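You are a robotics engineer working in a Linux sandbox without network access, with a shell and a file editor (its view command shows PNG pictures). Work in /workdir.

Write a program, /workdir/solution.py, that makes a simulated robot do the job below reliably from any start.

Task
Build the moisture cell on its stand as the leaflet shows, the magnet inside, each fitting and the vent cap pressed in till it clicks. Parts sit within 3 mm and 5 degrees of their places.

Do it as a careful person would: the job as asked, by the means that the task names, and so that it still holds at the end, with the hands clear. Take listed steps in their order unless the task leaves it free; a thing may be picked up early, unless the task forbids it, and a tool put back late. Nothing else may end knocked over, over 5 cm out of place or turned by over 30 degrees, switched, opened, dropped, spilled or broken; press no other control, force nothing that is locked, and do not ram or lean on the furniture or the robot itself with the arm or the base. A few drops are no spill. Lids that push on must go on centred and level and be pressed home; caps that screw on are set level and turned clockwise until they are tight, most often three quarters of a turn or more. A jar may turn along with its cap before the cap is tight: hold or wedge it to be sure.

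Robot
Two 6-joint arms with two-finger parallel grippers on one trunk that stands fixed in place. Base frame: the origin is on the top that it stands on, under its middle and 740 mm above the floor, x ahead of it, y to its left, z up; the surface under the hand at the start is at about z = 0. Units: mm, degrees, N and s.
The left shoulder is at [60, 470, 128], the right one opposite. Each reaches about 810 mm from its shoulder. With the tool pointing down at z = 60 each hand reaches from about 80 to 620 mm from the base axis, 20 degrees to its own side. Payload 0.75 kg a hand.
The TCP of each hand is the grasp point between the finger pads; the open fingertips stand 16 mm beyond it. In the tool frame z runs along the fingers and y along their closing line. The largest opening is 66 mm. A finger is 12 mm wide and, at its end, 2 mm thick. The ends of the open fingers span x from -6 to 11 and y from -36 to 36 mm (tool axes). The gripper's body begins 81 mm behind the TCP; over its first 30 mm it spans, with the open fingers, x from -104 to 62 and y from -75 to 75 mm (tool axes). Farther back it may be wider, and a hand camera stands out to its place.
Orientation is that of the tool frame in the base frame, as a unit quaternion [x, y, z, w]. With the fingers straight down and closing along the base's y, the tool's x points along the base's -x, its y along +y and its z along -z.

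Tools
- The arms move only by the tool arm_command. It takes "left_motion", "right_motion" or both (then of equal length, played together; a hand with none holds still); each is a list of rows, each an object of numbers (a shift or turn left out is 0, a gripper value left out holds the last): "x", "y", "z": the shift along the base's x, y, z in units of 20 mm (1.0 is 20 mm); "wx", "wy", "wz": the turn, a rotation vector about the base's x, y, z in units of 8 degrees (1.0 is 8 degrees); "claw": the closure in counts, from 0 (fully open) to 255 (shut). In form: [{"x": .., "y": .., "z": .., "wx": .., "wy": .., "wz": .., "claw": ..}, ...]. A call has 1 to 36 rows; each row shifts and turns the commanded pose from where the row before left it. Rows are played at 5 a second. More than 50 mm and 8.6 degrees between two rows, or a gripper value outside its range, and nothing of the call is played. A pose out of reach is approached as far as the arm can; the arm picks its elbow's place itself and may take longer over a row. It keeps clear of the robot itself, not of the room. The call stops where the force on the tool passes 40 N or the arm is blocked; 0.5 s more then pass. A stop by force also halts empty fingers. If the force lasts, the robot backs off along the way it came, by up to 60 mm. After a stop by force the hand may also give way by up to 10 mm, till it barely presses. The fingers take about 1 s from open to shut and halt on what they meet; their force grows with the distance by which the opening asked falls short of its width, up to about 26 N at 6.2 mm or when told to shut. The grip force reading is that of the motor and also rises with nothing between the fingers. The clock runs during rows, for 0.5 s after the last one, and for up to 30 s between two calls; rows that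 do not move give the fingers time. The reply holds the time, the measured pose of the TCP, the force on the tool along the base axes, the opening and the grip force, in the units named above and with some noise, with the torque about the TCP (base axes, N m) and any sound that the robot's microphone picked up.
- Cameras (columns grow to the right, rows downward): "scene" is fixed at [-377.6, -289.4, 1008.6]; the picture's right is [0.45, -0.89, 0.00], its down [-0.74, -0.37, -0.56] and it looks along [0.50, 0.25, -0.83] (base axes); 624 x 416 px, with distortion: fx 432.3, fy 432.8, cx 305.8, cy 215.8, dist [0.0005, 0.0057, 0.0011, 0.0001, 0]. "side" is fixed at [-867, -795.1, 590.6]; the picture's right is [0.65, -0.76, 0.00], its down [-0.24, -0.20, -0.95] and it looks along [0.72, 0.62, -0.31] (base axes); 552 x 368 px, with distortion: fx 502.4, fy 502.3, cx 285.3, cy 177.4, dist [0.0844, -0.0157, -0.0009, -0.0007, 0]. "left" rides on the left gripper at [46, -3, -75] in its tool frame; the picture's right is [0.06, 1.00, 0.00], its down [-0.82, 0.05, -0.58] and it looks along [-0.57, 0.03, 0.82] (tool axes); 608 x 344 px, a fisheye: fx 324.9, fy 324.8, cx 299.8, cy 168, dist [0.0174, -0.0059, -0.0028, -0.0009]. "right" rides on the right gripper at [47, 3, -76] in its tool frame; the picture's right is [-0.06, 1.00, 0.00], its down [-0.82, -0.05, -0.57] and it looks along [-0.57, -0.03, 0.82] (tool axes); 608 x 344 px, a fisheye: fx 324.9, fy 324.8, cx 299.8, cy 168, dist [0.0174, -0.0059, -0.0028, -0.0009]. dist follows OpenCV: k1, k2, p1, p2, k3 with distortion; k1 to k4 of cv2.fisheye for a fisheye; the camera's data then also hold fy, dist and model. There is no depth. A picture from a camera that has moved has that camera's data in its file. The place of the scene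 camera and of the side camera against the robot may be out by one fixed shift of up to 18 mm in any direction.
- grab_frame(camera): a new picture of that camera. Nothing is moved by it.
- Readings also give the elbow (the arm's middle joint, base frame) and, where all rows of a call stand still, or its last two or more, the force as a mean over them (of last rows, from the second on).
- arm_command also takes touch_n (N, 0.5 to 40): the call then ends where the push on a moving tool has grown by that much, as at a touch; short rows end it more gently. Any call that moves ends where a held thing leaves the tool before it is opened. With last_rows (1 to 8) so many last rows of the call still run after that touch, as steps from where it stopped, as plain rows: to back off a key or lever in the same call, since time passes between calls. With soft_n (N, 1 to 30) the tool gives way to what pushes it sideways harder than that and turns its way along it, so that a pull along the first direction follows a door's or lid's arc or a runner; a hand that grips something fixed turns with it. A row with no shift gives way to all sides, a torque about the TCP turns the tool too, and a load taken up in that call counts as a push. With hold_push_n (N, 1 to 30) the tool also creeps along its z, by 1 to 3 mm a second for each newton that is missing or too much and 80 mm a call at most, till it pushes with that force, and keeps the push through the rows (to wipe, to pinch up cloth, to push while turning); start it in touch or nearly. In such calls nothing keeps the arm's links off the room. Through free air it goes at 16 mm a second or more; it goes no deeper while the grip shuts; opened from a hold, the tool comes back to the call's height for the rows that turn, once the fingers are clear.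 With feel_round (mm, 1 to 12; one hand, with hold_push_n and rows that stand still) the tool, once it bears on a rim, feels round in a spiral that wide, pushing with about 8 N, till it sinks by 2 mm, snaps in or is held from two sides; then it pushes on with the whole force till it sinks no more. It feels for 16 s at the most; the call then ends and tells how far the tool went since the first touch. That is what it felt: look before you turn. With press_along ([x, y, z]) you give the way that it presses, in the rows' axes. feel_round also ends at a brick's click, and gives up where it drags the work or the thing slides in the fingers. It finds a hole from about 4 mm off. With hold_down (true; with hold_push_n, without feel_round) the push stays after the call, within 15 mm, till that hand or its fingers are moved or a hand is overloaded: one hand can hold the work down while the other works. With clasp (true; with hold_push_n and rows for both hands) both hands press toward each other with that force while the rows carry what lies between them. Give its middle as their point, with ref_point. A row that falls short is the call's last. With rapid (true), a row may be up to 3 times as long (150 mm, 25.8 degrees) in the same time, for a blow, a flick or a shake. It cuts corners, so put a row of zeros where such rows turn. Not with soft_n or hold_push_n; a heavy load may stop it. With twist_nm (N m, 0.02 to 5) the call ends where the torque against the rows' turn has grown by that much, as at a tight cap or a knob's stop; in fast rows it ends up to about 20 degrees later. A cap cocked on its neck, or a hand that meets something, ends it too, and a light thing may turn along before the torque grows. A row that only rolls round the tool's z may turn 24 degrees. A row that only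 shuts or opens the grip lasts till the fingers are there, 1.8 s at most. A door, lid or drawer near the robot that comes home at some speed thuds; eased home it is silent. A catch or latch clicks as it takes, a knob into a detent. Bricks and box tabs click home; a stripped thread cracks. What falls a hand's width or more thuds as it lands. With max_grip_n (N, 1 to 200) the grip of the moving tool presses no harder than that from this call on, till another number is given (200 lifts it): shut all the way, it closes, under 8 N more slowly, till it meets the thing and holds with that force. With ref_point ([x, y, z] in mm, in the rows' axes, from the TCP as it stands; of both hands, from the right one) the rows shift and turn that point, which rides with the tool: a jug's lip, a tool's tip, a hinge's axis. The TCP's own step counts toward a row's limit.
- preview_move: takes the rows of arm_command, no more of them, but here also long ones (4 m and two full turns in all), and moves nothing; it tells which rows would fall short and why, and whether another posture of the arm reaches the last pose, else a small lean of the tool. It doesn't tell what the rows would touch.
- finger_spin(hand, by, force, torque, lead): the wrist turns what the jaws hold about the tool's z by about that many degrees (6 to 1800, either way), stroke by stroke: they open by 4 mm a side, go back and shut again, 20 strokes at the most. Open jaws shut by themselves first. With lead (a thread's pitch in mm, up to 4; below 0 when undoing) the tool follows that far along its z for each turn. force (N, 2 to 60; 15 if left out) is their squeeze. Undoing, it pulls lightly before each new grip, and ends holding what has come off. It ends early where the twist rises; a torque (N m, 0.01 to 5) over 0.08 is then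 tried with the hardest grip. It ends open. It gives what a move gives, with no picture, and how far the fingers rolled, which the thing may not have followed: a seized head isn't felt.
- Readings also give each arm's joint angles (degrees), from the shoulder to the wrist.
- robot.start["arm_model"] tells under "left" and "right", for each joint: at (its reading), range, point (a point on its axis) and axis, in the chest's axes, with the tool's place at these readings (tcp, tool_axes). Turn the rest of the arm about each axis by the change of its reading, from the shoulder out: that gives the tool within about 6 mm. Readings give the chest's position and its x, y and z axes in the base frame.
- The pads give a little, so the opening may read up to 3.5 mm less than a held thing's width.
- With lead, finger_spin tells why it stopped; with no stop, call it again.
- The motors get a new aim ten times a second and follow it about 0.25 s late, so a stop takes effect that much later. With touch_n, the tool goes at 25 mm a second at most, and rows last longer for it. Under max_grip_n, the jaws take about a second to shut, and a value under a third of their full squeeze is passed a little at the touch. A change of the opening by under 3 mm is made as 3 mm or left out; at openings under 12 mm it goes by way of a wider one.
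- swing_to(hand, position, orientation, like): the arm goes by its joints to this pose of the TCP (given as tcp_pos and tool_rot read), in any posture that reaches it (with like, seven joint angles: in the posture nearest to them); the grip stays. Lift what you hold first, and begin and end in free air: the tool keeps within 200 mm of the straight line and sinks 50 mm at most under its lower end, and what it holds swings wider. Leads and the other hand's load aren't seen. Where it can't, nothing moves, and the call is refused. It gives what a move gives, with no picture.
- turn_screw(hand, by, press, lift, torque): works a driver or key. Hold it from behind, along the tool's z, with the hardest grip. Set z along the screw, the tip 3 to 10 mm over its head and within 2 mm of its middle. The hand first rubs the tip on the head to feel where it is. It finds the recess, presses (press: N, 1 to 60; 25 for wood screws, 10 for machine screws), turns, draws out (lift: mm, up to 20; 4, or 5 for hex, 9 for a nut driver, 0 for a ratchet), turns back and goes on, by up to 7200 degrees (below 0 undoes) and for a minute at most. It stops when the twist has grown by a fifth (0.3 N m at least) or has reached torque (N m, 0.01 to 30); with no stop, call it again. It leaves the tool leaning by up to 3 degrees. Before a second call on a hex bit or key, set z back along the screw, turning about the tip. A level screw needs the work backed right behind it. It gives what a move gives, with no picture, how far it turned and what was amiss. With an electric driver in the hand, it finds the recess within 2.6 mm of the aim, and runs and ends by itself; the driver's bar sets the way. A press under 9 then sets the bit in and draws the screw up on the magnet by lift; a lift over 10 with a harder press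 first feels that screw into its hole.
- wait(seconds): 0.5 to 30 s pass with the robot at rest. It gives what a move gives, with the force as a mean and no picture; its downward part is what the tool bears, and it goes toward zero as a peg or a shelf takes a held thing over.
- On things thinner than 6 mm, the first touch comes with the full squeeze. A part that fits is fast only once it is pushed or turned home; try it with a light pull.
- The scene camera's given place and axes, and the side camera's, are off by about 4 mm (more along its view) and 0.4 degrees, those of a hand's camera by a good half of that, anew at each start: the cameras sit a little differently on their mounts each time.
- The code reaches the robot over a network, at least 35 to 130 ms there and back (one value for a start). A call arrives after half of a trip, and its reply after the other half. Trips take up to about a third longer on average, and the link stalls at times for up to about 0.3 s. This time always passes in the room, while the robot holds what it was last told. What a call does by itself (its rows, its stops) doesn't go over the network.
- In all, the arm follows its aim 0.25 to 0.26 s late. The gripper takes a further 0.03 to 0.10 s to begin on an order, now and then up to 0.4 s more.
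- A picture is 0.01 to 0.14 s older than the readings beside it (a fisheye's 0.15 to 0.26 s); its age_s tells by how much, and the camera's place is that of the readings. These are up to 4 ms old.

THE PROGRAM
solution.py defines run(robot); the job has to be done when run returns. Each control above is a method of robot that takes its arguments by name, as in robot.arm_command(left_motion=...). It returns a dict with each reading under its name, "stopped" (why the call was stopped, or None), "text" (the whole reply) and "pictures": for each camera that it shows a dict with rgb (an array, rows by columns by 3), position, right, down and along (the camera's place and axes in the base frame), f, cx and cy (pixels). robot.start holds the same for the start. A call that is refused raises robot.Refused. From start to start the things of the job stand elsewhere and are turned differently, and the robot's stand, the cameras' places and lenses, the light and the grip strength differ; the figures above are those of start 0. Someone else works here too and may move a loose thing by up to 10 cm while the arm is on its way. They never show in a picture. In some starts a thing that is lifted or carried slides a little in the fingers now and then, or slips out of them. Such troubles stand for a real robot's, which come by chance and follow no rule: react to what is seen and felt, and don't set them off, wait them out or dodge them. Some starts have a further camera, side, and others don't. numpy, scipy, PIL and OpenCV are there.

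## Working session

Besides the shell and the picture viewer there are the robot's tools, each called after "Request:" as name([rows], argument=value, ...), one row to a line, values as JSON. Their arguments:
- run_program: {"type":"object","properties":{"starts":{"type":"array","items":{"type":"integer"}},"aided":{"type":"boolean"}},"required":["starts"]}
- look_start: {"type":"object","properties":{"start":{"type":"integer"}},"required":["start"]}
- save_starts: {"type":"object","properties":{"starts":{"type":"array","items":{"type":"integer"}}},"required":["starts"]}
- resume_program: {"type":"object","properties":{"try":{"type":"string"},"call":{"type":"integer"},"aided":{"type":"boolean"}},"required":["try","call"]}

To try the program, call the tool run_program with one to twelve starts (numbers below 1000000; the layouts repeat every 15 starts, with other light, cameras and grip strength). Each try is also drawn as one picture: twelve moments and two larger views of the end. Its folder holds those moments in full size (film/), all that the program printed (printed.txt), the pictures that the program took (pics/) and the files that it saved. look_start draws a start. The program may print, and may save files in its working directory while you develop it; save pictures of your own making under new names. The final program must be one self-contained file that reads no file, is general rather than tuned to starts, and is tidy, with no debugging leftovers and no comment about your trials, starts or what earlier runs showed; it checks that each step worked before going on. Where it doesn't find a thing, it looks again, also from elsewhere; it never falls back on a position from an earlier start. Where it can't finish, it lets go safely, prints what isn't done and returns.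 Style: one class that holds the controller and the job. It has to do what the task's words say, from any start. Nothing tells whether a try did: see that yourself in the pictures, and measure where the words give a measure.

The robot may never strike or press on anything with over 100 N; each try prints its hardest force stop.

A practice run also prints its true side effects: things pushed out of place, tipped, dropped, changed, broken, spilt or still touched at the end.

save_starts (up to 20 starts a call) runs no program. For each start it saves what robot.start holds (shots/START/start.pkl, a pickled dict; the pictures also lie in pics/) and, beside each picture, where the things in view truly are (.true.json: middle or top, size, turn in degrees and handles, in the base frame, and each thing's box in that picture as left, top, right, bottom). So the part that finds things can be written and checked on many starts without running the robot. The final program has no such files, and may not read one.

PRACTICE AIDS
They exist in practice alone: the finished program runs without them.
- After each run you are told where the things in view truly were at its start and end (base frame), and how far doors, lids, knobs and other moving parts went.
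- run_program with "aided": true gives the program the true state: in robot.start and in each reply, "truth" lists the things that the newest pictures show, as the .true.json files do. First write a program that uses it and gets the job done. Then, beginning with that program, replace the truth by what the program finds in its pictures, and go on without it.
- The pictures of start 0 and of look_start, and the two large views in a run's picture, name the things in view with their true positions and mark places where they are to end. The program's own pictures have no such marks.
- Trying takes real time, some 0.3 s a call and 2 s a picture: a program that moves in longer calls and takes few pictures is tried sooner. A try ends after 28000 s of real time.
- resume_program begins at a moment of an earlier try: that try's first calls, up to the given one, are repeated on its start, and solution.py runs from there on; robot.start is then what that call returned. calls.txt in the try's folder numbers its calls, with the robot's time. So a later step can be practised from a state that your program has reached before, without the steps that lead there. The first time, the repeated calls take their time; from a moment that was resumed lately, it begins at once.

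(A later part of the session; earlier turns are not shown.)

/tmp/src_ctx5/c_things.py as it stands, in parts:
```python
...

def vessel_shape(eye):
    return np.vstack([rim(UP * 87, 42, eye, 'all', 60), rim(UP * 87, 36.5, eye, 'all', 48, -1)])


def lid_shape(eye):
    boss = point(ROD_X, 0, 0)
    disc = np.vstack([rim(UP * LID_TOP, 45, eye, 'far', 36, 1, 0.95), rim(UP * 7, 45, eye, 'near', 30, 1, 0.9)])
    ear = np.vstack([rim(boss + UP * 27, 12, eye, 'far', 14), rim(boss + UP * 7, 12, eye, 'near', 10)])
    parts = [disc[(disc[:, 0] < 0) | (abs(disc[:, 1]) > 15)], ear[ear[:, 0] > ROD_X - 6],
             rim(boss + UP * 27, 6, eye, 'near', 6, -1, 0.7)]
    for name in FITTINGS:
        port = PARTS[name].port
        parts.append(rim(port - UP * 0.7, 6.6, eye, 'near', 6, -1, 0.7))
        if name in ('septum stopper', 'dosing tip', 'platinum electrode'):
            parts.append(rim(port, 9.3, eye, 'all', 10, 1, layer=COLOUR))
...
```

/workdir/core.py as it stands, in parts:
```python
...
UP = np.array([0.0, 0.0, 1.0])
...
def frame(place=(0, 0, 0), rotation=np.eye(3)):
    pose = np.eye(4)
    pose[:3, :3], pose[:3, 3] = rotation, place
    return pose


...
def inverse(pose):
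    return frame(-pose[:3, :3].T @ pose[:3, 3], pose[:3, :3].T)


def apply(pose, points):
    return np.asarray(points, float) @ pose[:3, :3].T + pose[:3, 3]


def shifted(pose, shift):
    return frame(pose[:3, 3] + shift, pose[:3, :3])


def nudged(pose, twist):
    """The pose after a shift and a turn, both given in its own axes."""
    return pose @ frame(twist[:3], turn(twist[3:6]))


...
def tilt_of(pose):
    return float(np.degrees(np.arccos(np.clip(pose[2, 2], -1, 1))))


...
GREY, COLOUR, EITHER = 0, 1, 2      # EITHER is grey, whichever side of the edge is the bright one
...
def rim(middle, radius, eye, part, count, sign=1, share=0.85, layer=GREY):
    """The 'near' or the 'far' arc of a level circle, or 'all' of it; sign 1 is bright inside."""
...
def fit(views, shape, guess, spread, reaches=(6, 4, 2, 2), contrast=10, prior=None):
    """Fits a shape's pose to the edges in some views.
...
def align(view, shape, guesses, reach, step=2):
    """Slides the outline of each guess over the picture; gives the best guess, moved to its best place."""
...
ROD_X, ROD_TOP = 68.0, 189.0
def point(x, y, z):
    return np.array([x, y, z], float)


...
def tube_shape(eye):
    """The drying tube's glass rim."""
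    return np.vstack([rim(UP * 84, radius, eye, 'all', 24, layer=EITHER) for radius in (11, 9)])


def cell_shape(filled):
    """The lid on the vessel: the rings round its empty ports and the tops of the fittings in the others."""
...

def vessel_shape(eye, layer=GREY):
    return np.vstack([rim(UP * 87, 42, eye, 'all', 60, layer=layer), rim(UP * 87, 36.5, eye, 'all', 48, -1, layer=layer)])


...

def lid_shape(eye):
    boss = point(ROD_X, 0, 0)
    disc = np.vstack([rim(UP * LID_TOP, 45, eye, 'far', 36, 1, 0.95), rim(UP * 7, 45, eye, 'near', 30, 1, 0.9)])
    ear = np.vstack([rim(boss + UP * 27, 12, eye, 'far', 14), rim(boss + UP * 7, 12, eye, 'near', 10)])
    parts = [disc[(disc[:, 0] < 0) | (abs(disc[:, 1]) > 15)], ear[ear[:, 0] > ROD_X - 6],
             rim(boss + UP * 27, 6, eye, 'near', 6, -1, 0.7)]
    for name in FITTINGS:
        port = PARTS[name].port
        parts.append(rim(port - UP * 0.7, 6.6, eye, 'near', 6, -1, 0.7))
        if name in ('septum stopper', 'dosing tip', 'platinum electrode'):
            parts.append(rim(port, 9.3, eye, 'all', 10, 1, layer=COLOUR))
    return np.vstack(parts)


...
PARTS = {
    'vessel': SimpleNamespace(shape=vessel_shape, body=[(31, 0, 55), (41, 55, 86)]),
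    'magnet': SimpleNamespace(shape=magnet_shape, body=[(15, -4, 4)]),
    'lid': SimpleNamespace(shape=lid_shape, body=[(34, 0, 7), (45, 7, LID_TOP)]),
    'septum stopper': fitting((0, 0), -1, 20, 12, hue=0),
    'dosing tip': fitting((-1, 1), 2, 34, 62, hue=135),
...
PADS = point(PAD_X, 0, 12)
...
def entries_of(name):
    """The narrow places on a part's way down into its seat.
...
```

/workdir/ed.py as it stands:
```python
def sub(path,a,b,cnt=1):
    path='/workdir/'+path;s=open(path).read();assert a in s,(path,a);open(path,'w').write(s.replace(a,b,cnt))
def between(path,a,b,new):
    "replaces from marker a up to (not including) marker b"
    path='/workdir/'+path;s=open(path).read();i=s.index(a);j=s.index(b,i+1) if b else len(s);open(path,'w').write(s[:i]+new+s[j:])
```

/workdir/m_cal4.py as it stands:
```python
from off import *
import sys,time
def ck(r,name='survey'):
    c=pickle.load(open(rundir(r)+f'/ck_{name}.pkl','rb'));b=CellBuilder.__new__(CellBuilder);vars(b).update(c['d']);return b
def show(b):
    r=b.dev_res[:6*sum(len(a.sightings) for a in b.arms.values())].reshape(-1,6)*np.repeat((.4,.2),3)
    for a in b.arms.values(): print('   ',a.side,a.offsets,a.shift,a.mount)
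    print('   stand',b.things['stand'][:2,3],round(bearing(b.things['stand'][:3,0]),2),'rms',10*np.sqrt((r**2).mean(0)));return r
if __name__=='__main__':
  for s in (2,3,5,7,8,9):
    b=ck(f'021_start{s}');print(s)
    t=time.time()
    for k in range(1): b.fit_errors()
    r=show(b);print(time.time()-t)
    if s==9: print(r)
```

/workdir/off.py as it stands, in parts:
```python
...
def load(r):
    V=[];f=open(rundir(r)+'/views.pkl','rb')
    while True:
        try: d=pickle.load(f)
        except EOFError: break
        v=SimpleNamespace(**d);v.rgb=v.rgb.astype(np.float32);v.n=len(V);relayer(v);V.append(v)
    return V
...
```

View /workdir/v/m.png

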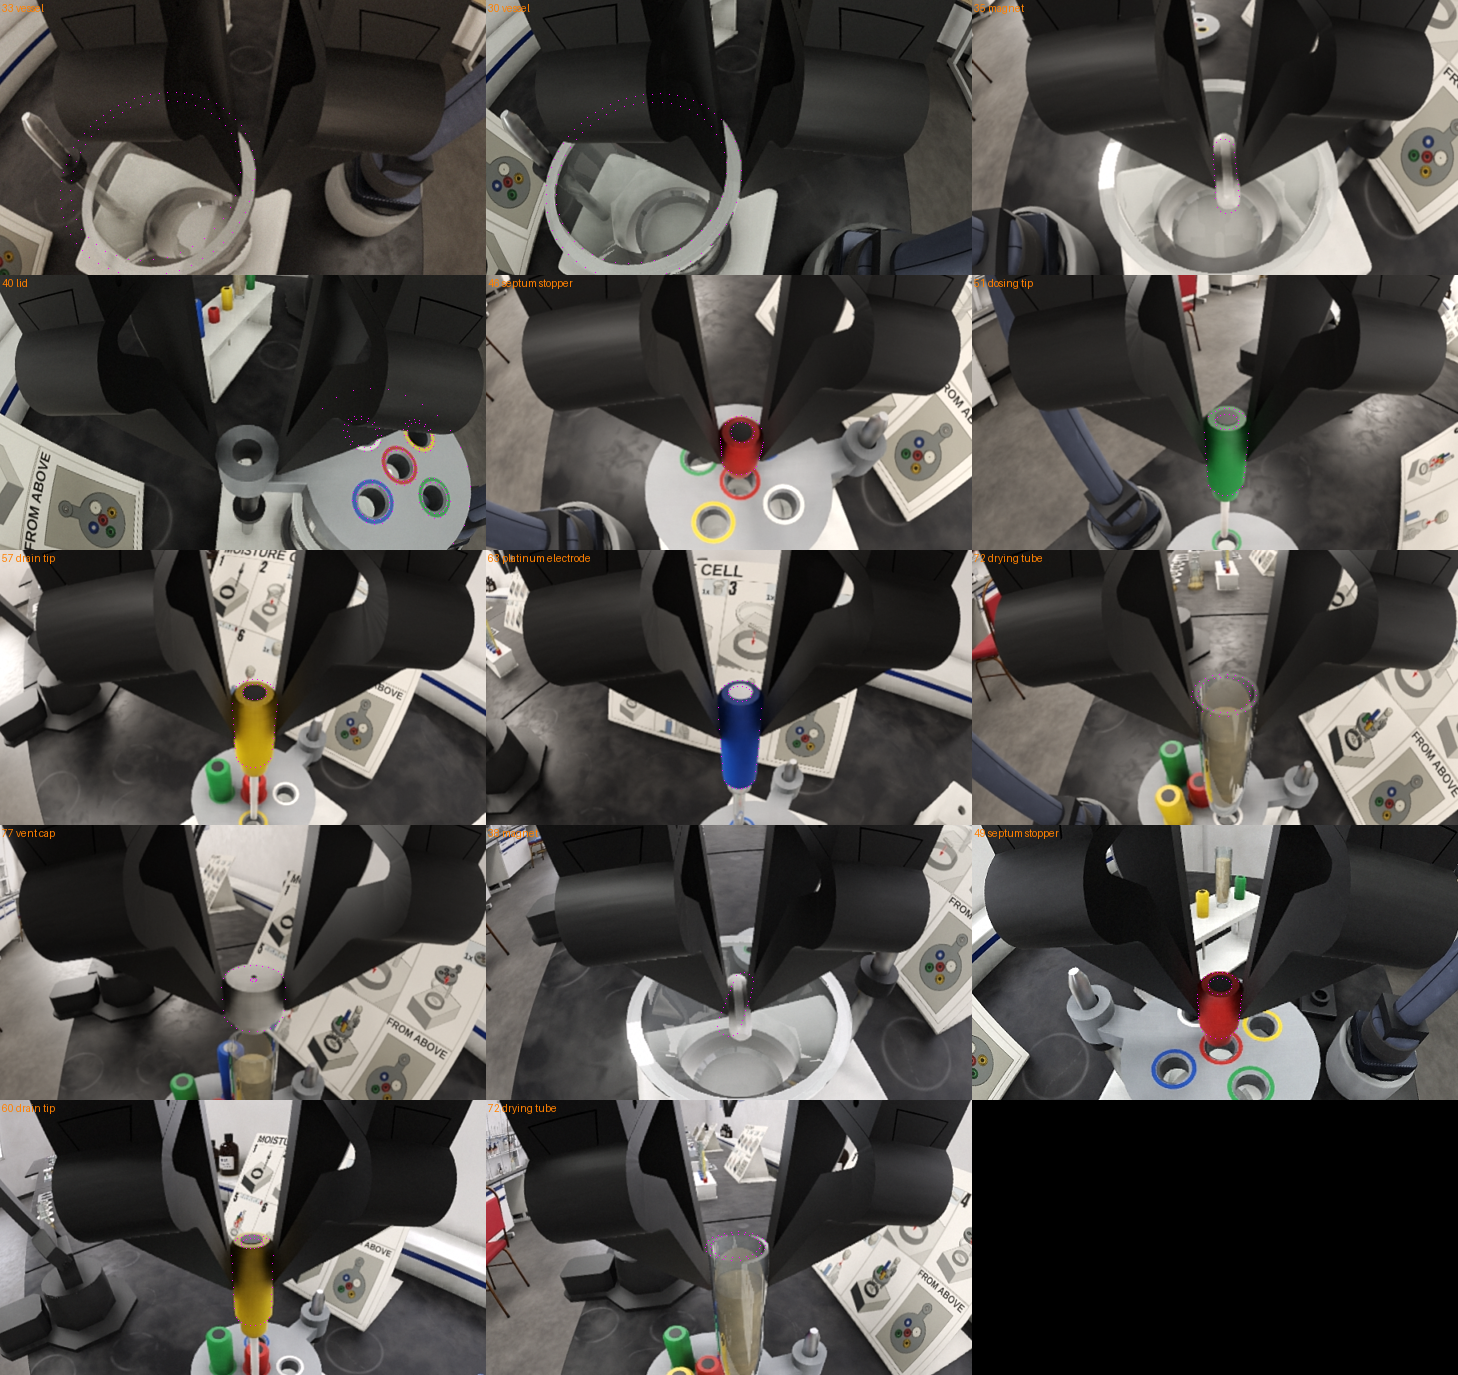

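```bash
cd /workdir; cat > /tmp/e1.py <<'E'
from ed import *
between('src/c_things.py','def vessel_shape(eye, layer=GREY):','def lid_shape','''def vessel_shape(eye):
    return np.vstack([rim(UP * 87, 42, eye, 'all', 60), rim(UP * 87, 36.5, eye, 'all', 48, -1)])


def shape_at_stand(name):
    """The outline of a part where it is seen against the stand, which may be brighter than the part."""
    def shape(eye):
        rows = PARTS[name].shape(eye)
        rows[rows[:, 9] == GREY, 9] = EITHER
        return rows
    return cell_shape(()) if name == 'lid' else shape


''')
sub('src/c_things.py','''    return np.vstack([rim(UP * 84, radius, eye, 'all', 24, layer=EITHER) for radius in (11, 9)])''',
 '''    return np.vstack([rim(UP * 84, 11, eye, 'all', 24), rim(UP * 84, 9, eye, 'all', 24, -1)])''')
E
PYTHONPATH=.:$PYTHONPATH python3 /tmp/e1.py; python3 build.py
cat > m_slide.py <<'E'
from m_cal4 import *
import core
def slid_poses(pose,tool):
    pads=frame(apply(tool,PADS),tool[:3,:3])
    spins=[(0,0)]+[np.roll((a,0),k) for a in (-12,-6,6,12) for k in (0,1)]
    return [shifted(nudged(pads,(0,0,0,*spin,0))@inverse(pads)@pose,-UP*drop) for drop in range(0,13,3) for spin in spins]
def measure(v,pose,shape):
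    start=align(v,shape,slid_poses(pose,v.tool),4,1)
    return fit([v],shape,pose,(2,2,2,1,1,1),(6,4,2),6),fit([v],shape,start,(2,2,2,3,3,1),(5,3,2),6)
def tipof(name): return entries_of(name)[-1][0] if name!='lid' else point(ROD_X,0,7)
if __name__=='__main__':
  import collections
  D=collections.defaultdict(list)
  for r in sorted(glob.glob('runs/026*')):
    r=r[5:];seen=set()
    for v in load(r):
        if v.load and v.load!='magnet' and v.load not in seen:
            seen.add(v.load);P=v.tool@v.grasp
            for sname,shape in (('either',shape_at_stand(v.load)),('plain',PARTS[v.load].shape)):
              if sname=='plain' and v.load not in('vessel','drying tube','vent cap'): continue
              a,b=measure(v,P,shape);c,d=measure(v,shifted(P,UP*7.5),shape)
              f=lambda s:v.tool[:3,:3].T@(apply(s.pose,tipof(v.load))-apply(P,tipof(v.load)))
              g=lambda s:(apply(s.pose,tipof(v.load))-apply(P,tipof(v.load)))
              D[v.load,sname].append(f'{r[-2:]} near {a.match:.2f} {g(a)} wide {b.match:.2f} {g(b)} t{tilt_of(b.pose):.0f} | slid: near {c.match:.2f} {g(c)} wide {d.match:.2f} {g(d)} t{tilt_of(d.pose):.0f}')
  for k,l in D.items():
    if len(sys.argv)<2 or k[0] in sys.argv[1:]: print(k);print('\n'.join(l))
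E
python3 m_slide.py vessel 'dosing tip' 'drying tube' 'vent cap' 'septum stopper'
```

```text
('vessel', 'either')
31 near 0.73 [-0.9  1.0 -1.8] wide 0.73 [ 0.1  1.3 -2.4] t0 | slid: near 0.15 [ 0.2 -0.0  7.4] wide 0.73 [-1.1  1.4 -1.7] t0
32 near 0.65 [ 0.5  0.2  0.5] wide 0.71 [ 0.8  0.4  0.3] t0 | slid: near 0.36 [-0.2  0.2  6.5] wide 0.69 [ 1.8  0.7 -0.2] t1
33 near 0.75 [-0.2  1.5 -1.2] wide 0.80 [ 1.3  2.7 -2.4] t1 | slid: near 0.15 [-0.6 -0.2  7.1] wide 0.77 [ 0.2  1.9 -1.6] t0
35 near 0.91 [-0.1  0.4 -0.2] wide 0.90 [ 0.2  0.5 -0.1] t1 | slid: near 0.18 [ 0.5  0.4  7.5] wide 0.86 [-0.4 -0.5 -0.8] t0
36 near 0.71 [-0.3  0.2 -0.7] wide 0.75 [ 1.0  0.1 -1.4] t1 | slid: near 0.18 [-0.2  0.4  5.8] wide 0.73 [-0.0  0.0 -0.8] t0
39 near 0.26 [-1.2 -0.5  1.0] wide 0.75 [ -8.7  -0.6 -14.7] t6 | slid: near 0.19 [ 0.9  0.1  7.4] wide 0.76 [-14.9  -0.7 -10.0] t9
40 near 0.71 [-0.9  0.6 -1.1] wide 0.69 [ 0.3  1.5 -1.9] t1 | slid: near 0.23 [-0.9 -0.1  8.0] wide 0.69 [-0.7  1.2 -1.4] t1
41 near 0.67 [ 0.0  0.5  0.7] wide 0.67 [ 0.2  0.7  0.5] t0 | slid: near 0.31 [-0.7 -0.4  8.0] wide 0.69 [-0.7  0.3  1.1] t1
42 near 0.70 [-0.3 -0.3 -1.9] wide 0.72 [ 0.4 -0.1 -2.3] t0 | slid: near 0.33 [-0.9  0.4  6.7] wide 0.72 [ 1.3  0.1 -2.8] t1
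43 near 0.77 [ 1.0 -0.8 -0.2] wide 0.79 [ 0.4 -2.1 -1.0] t1 | slid: near 0.49 [ 0.1  1.0  7.0] wide 0.77 [ 1.2 -1.7 -0.6] t0
('vessel', 'plain')
31 near 0.73 [-0.3  0.9 -2.3] wide 0.71 [ 0.4  1.4 -2.7] t0 | slid: near 0.06 [ 0.6  0.3  8.1] wide 0.71 [-0.4  1.2 -2.3] t0
32 near 0.59 [ 0.5  0.2  0.4] wide 0.59 [ 0.5  0.4  0.4] t0 | slid: near 0.27 [-0.3  0.6  6.9] wide 0.60 [-0.3  0.1  0.9] t0
33 near 0.71 [-0.3  1.4 -1.3] wide 0.62 [ 9.1  4.9 -6.1] t5 | slid: near 0.16 [-1.5 -0.0  8.3] wide 0.60 [ 1.6 -3.8 -1.0] t4
35 near 0.93 [ 0.1  0.4 -0.2] wide 0.93 [ 0.4  0.5 -0.1] t1 | slid: near 0.24 [ 0.4  0.6  7.8] wide 0.91 [-0.5 -0.2 -0.7] t0
36 near 0.69 [-0.2  0.0 -0.8] wide 0.71 [ 0.9  0.2 -1.4] t1 | slid: near 0.12 [-0.8 -0.2  7.2] wide 0.69 [-0.0  0.1 -0.9] t0
39 near 0.20 [-0.9 -0.5  1.1] wide 0.75 [ -8.9  -1.0 -14.6] t6 | slid: near 0.08 [-0.0 -0.2  7.4] wide 0.69 [-17.6  -1.7  -7.8] t11
40 near 0.62 [-0.7  0.6 -1.2] wide 0.64 [ 0.2  1.7 -1.9] t1 | slid: near 0.18 [-0.0 -0.0  7.1] wide 0.65 [-0.8  1.2 -1.3] t0
41 near 0.65 [ 0.2  0.4  0.5] wide 0.65 [ 0.3  0.5  0.4] t0 | slid: near 0.23 [-0.7 -0.6  8.0] wide 0.67 [-0.1  0.1  0.7] t1
42 near 0.64 [-0.3 -0.3 -2.0] wide 0.64 [ 0.3 -0.5 -2.3] t0 | slid: near 0.29 [-0.7  0.5  7.3] wide 0.67 [ 1.5 -0.0 -3.0] t1
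43 near 0.74 [ 1.0 -0.8 -0.4] wide 0.77 [ 2.3 -0.7  0.2] t1 | slid: near 0.35 [-0.4  0.4  9.9] wide 0.87 [ 3.2  0.3  1.0] t1
('septum stopper', 'either')
31 near 0.96 [ 1.0 -0.6  0.6] wide 0.96 [ 0.4 -0.9  0.7] t2 | slid: near 0.00 [ 0.0  0.0  7.5] wide 0.96 [ 0.7 -0.7 -2.3] t4
32 near 0.85 [-0.2 -1.1  0.4] wide 0.93 [-0.2 -1.9 -1.4] t4 | slid: near 0.00 [ 0.0  0.0  7.5] wide 0.93 [-0.1 -1.7 -2.1] t4
33 near 0.80 [ 0.2 -0.4  0.4] wide 0.92 [ 0.5 -2.1 -0.9] t4 | slid: near 0.05 [ 0.1  0.0  7.5] wide 0.89 [ 0.4 -1.8 -1.5] t5
35 near 0.85 [-0.0  0.1  1.2] wide 0.89 [-0.2  0.6  0.1] t3 | slid: near 0.09 [ 0.9 -0.7  8.5] wide 0.87 [-0.1  0.2 -0.3] t3
36 near 0.83 [ 0.3 -0.6  0.8] wide 0.96 [ 0.5 -1.8 -1.0] t5 | slid: near 0.75 [ 0.4 -3.0  5.8] wide 0.96 [ 0.2 -1.1 -2.2] t5
40 near 0.87 [-0.6 -0.0 -0.2] wide 0.90 [-0.6  0.0 -0.8] t1 | slid: near 0.12 [-0.4 -0.9  8.4] wide 0.90 [-0.6  0.1 -1.3] t2
41 near 0.76 [-0.5  0.4 -0.3] wide 0.96 [-1.6 -2.9  0.5] t5 | slid: near 0.18 [-0.4 -2.2  6.3] wide 0.92 [-1.0 -1.6 -1.2] t4
42 near 0.85 [ 0.3  0.5  1.3] wide 0.85 [-0.2 -1.3  1.5] t3 | slid: near 0.08 [-0.1  1.1  8.8] wide 0.81 [-0.6  0.0  0.7] t3
43 near 0.84 [-0.1 -0.4  1.1] wide 0.96 [-0.7 -2.0  0.3] t4 | slid: near 0.08 [ 0.2 -1.2  7.0] wide 1.00 [-0.4 -2.4  0.7] t5
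('dosing tip', 'either')
31 near 0.90 [ 2.3 -1.1  1.2] wide 0.74 [ 3.9 -3.0  1.1] t5 | slid: near 0.16 [-0.4 -0.2  8.2] wide 0.90 [ 2.2 -0.9 -0.4] t3
32 near 0.85 [ 0.2 -1.1  1.1] wide 0.71 [ 2.5 -3.5  1.1] t4 | slid: near 0.15 [ 0.2  0.7  8.2] wide 0.85 [ 0.2 -1.1  0.4] t1
33 near 0.91 [ 1.3 -1.2  1.9] wide 0.82 [ 2.8 -2.4  1.4] t4 | slid: near 0.10 [-1.0 -0.4  8.1] wide 0.91 [ 1.2 -1.1  0.4] t3
35 near 0.74 [ 1.1 -1.6  1.8] wide 0.86 [ 1.1 -1.6  1.8] t1 | slid: near 0.11 [ 0.3 -0.2  7.5] wide 0.61 [ 0.7 -0.9  2.3] t4
36 near 0.87 [ 0.9 -0.7  1.3] wide 0.88 [ 3.7 -3.2  1.3] t6 | slid: near 0.10 [-0.6 -0.4  8.3] wide 0.87 [ 0.8 -0.4 -0.7] t3
40 near 0.55 [ 0.7 -1.0  0.8] wide 0.46 [ 1.8 -2.5 -8.1] t5 | slid: near 0.17 [ 0.8 -1.1  6.2] wide 0.51 [ 0.3 -0.6  1.5] t4
41 near 0.83 [ 0.3 -0.3  1.6] wide 0.81 [ 1.1 -1.2  1.0] t3 | slid: near 0.07 [ 1.2 -1.6  6.5] wide 0.83 [ 0.3 -0.2  0.3] t2
42 near 0.34 [ 1.0 -2.1  0.2] wide 0.33 [ 2.0 -3.5 -8.6] t5 | slid: near 0.11 [-0.1 -0.8  6.8] wide 0.57 [ 1.8 -3.1 -3.5] t5
43 near 0.90 [ 0.7 -1.0  1.6] wide 0.84 [ 3.9 -3.6  0.8] t7 | slid: near 0.16 [ 0.2  1.2  8.7] wide 0.81 [ 0.6 -0.7 -0.2] t3
('drying tube', 'either')
31 near 0.82 [ 1.0 -0.1  0.4] wide 0.61 [-15.4  -0.2   1.5] t11 | slid: near 0.08 [-1.1 -0.4  7.0] wide 0.65 [-8.5  1.6  0.1] t6
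32 near 0.61 [ 0.6  0.0  0.7] wide 0.67 [ 1.2  0.8  0.7] t0 | slid: near 0.19 [-1.6  0.9  8.8] wide 0.67 [ 1.2 -1.1  1.3] t0
33 near 0.65 [ 0.1 -0.1  2.0] wide 0.59 [-6.8  1.0  1.4] t5 | slid: near 0.13 [ 0.6  0.5  8.3] wide 0.64 [  1.9 -13.5  10.4] t12
35 near 0.35 [ 0.4 -0.1 -0.9] wide 0.44 [ -3.3 -17.1   1.9] t12 | slid: near 0.42 [ 0.4  0.2  6.1] wide 0.62 [ -1.6 -16.8   8.4] t14
36 near 0.30 [ 0.2  0.1  1.1] wide 0.52 [ 1.8  1.1  1.1] t1 | slid: near 0.12 [ 1.5 -0.5  7.6] wide 0.39 [ 7.3 -0.4  1.2] t5
40 near 0.26 [-0.6  0.3  1.2] wide 0.38 [-16.5  -0.4 -11.6] t11 | slid: near 0.48 [ 0.6 -0.4  6.2] wide 0.68 [ -3.3 -16.8   8.7] t13
41 near 0.39 [ 0.0  0.3  0.5] wide 0.41 [-17.0   0.3   2.4] t12 | slid: near 0.23 [-0.8  0.1  7.6] wide 0.50 [-7.1 -1.1  1.9] t5
42 near 0.52 [-0.6  0.3  1.8] wide 0.46 [-14.5   3.1   2.6] t10 | slid: near 0.27 [-0.0 -0.4  5.4] wide 0.77 [ -1.2 -14.6   6.4] t13
43 near 0.17 [-0.0  1.0  0.8] wide 0.28 [ -8.0  -0.2 -11.3] t6 | slid: near 0.48 [-0.7 -0.0  5.9] wide 0.58 [-0.2 -7.9  4.6] t7
('drying tube', 'plain')
31 near 0.76 [ 1.0 -0.0  0.0] wide 0.65 [-7.0 -0.0  0.7] t5 | slid: near 0.00 [ 0.0  0.0  7.5] wide 0.65 [-7.5  1.9 -0.1] t5
32 near 0.61 [ 0.6  0.1  0.5] wide 0.61 [ 1.1  0.8  0.4] t0 | slid: near 0.07 [-0.7  0.5  8.2] wide 0.65 [ 1.1 -1.5  1.2] t1
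33 near 0.61 [ 0.1 -0.0  1.8] wide 0.57 [-0.5  1.8  1.7] t2 | slid: near 0.13 [ 0.1  0.4  8.2] wide 0.68 [-0.1 -0.2  2.2] t1
35 near 0.23 [ 0.5 -0.8 -0.0] wide 0.30 [-7.0 -0.3  0.1] t6 | slid: near 0.35 [-0.3 -0.1  6.8] wide 0.27 [-1.8 -0.4  7.0] t0
36 near 0.48 [ 0.4  0.1  1.2] wide 0.52 [ 0.2  1.5  0.9] t1 | slid: near 0.00 [ 0.0  0.0  7.5] wide 0.48 [-0.1 -0.4  1.8] t1
40 near 0.17 [ 0.0  0.7  1.7] wide 0.21 [  2.8   6.0 -10.6] t5 | slid: near 0.21 [-0.1 -0.2  7.0] wide 0.41 [ -0.4 -15.7   9.0] t13
41 near 0.60 [ 0.4  0.3  0.2] wide 0.60 [ 0.8  0.7  0.1] t1 | slid: near 0.21 [ 1.4  0.1  7.6] wide 0.61 [ 0.3 -1.2  0.8] t1
42 near 0.29 [-0.0 -0.1  0.9] wide 0.29 [-16.6   2.8   2.2] t11 | slid: near 0.24 [-0.0 -0.6  5.9] wide 0.30 [-6.9  2.9  3.3] t5
43 near 0.05 [-0.1  0.2  0.2] wide 0.28 [  1.6 -16.2   2.4] t12 | slid: near 0.48 [ 0.3 -0.3  4.9] wide 0.50 [-7.4  0.0  4.7] t5
('vent cap', 'either')
31 near 0.71 [ 1.0  1.2  0.4] wide 0.92 [ 1.0 -0.3  1.1] t4 | slid: near 0.17 [-1.2 -1.9  6.6] wide 0.88 [ 1.0 -0.6  1.2] t5
32 near 0.71 [-0.1 -1.0  0.7] wide 0.83 [-0.8 -2.9  1.6] t5 | slid: near 0.18 [-1.2  0.8  8.0] wide 0.83 [-0.4 -1.7  1.1] t1
33 near 0.76 [ 0.4 -0.3  0.9] wide 0.96 [-0.0 -1.7  1.4] t4 | slid: near 0.14 [ 0.6  0.8  8.7] wide 0.88 [-0.0 -2.1  1.7] t5
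35 near 0.60 [-0.1 -0.4  1.6] wide 0.72 [ 0.9 -1.0  1.8] t3 | slid: near 0.24 [-0.1 -0.2  6.9] wide 0.71 [-1.4 -0.8  2.0] t4
36 near 0.74 [ 0.3  0.4  0.3] wide 0.78 [-0.3 -1.5  1.1] t5 | slid: near 0.05 [-0.9  0.1  7.2] wide 0.88 [-0.5 -1.8  1.2] t6
40 near 0.84 [-0.1 -1.4  1.5] wide 0.72 [ 0.4 -4.2  1.3] t10 | slid: near 0.41 [-1.0  2.3  7.8] wide 0.96 [-0.7  0.1  2.2] t5
41 near 0.60 [ 0.5 -0.2  0.9] wide 0.64 [ 0.7 -0.3  0.9] t1 | slid: near 0.36 [ 0.6  0.3  8.8] wide 0.64 [ 0.5 -0.6  1.0] t1
42 near 0.65 [-0.3 -1.4  1.6] wide 0.62 [-0.0  0.1  0.9] t1 | slid: near 0.45 [ 0.3 -0.1  7.3] wide 0.69 [-0.3 -1.6  1.7] t1
43 near 0.71 [-0.1 -2.0  1.5] wide 0.68 [ 1.2 -3.6 -1.3] t14 | slid: near 0.45 [-0.3 -0.0  7.2] wide 0.71 [ 1.1 -2.3 -1.7] t13
('vent cap', 'plain')
31 near 0.75 [ 1.0  1.5  0.1] wide 0.96 [ 1.0 -0.1  0.8] t5 | slid: near 0.30 [ 0.3 -2.0  6.2] wide 0.92 [ 1.0 -0.3  0.9] t5
32 near 0.67 [-0.0 -0.7  0.4] wide 0.92 [-0.9 -2.6  1.3] t5 | slid: near 0.32 [-0.0  1.3  8.8] wide 0.88 [-0.5 -1.8  1.0] t2
33 near 0.68 [ 0.5  0.0  0.5] wide 0.67 [ 1.7 -0.5  0.9] t5 | slid: near 0.00 [ 0.0  0.0  7.5] wide 0.84 [ 0.1 -1.3  1.0] t4
35 near 0.56 [ 0.1 -0.1  1.3] wide 0.79 [-0.6 -1.7  2.1] t3 | slid: near 0.19 [ 0.3  0.0  7.8] wide 0.79 [-0.7 -1.9  2.2] t3
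36 near 0.65 [ 0.5  0.7 -0.0] wide 0.78 [-0.2 -1.4  0.9] t5 | slid: near 0.09 [ 0.1  0.4  8.0] wide 0.87 [-0.4 -1.6  1.0] t6
40 near 0.80 [-0.1 -1.7  1.2] wide 0.62 [ 0.5 -4.8  1.3] t12 | slid: near 0.46 [-0.8  0.9  5.6] wide 0.96 [-0.7 -0.0  1.9] t5
41 near 0.44 [ 0.7 -0.6  1.0] wide 0.64 [ 1.9 -1.1  1.5] t5 | slid: near 0.43 [-2.3  1.2  8.1] wide 0.60 [ 1.7 -1.8  1.8] t5
42 near 0.69 [-0.1 -1.0  1.4] wide 0.62 [ 0.0  0.0  0.8] t1 | slid: near 0.39 [ 0.4 -0.2  7.3] wide 0.69 [-0.3 -1.7  1.7] t1
43 near 0.54 [ 0.5 -0.4  1.2] wide 0.54 [-0.6  0.4  1.2] t3 | slid: near 0.23 [-0.2 -0.1  7.1] wide 0.54 [-0.5 -1.0  1.4] t4
```

```bash
cd /workdir; cat > m_slide.py <<'E'
from m_cal4 import *
import core
def measure(v,pose,name):
    shape=shape_at_stand(name);big=name in('vessel','lid')
    pads=frame(apply(v.tool,PADS),v.tool[:3,:3])
    spins=[(0,0)]+[np.roll((a,0),k) for a in (-12,-8,-4,4,8,12) for k in (0,1)]*big
    guesses=[shifted(nudged(pads,(0,0,0,*spin,0))@inverse(pads)@pose,-UP*drop) for drop in range(0,13,1+big) for spin in spins]
    start=align(v,shape,guesses,3,1)
    return [fit([v],shape,g,s,r,6) for g,s,r in ((pose,(2,2,2,1,1,1),(6,4,2)),(start,(2,2,2,2,2,1) if big else (.5,.5,1,.5,.5,0),(4,3,2)))]
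def tipof(name): return entries_of(name)[-1][0] if name!='lid' else point(ROD_X,0,7)
if __name__=='__main__':
  import collections
  D=collections.defaultdict(list)
  for r in sorted(glob.glob('runs/026*'))+sorted(glob.glob('runs/024*')):
    r=r[5:];seen=set()
    for v in load(r):
        if v.load and v.load!='magnet' and v.load not in seen:
            seen.add(v.load);P=v.tool@v.grasp
            a,b=measure(v,P,v.load);c,d=measure(v,shifted(P,UP*7.5),v.load)
            g=lambda s:(apply(s.pose,tipof(v.load))-apply(P,tipof(v.load)))
            ad=lambda a,b:b.match>max(.5,a.match+.2)
            D[v.load].append((r[-2:],ad(a,b),a.match,b.match,g(b),ad(c,d),c.match,d.match,g(d)))
  for k,l in D.items():
    print(k,'false adoptions',[(x[0],round(x[2],2),round(x[3],2),x[4]) for x in l if x[1]])
    e=np.array([x[8] for x in l if x[5]]);print('   slid adopted',len(e),'of',len(l),'rms',np.sqrt((e**2).mean(0)),'max',abs(e).max(0),'missed',[(x[0],round(float(x[6]),2),round(float(x[7]),2),round(float(x[8][2]),1)) for x in l if not x[5]])
E
python3 m_slide.py
```

```text
vessel false adoptions [('39', np.float64(0.26), np.float64(0.74), array([-12.5,  -0.4, -11.9]))]
   slid adopted 19 of 19 rms [ 3.7  1.3  2.7] max [ 15.2   3.4   9.7] missed []
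lid false adoptions []
   slid adopted 16 of 16 rms [ 0.4  0.5  1.0] max [ 0.8  1.3  2.3] missed []
septum stopper false adoptions []
   slid adopted 13 of 16 rms [ 0.6  0.6  1.4] max [ 1.4  1.0  2.4] missed [('36', 0.75, 0.83, 0.5), ('16', 0.87, 0.79, 0.8), ('28', 0.83, 0.81, 1.1)]
dosing tip false adoptions []
   slid adopted 13 of 16 rms [ 0.7  0.7  1.4] max [ 1.6  1.3  2.3] missed [('42', 0.11, 0.23, -0.5), ('23', 0.11, 0.26, 0.2), ('24', 0.11, 0.43, 0.8)]
drain tip false adoptions []
   slid adopted 16 of 16 rms [ 0.5  0.5  1.2] max [ 0.9  0.9  1.9] missed []
platinum electrode false adoptions [('23', np.float64(0.38), np.float64(0.59), array([-0.3, -1.4,  1.8]))]
   slid adopted 16 of 16 rms [ 0.6  0.4  1.5] max [ 1.4  0.9  3.5] missed []
drying tube false adoptions [('36', np.float64(0.3), np.float64(0.57), array([ 1.4,  0.9,  0.9]))]
   slid adopted 8 of 16 rms [ 1.1  1.1  1.3] max [ 1.5  1.5  2.7] missed [('35', 0.42, 0.5, 6.4), ('36', 0.12, 0.38, 0.4), ('40', 0.48, 0.52, 6.4), ('42', 0.27, 0.46, 4.5), ('43', 0.48, 0.43, 4.8), ('20', 0.59, 0.48, 8.0), ('23', 0.37, 0.42, 6.7), ('24', 0.39, 0.46, 1.8)]
vent cap false adoptions []
   slid adopted 15 of 16 rms [ 0.4  0.6  1.6] max [ 1.0  1.1  4.5] missed [('43', 0.45, 0.41, -1.5)]
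```

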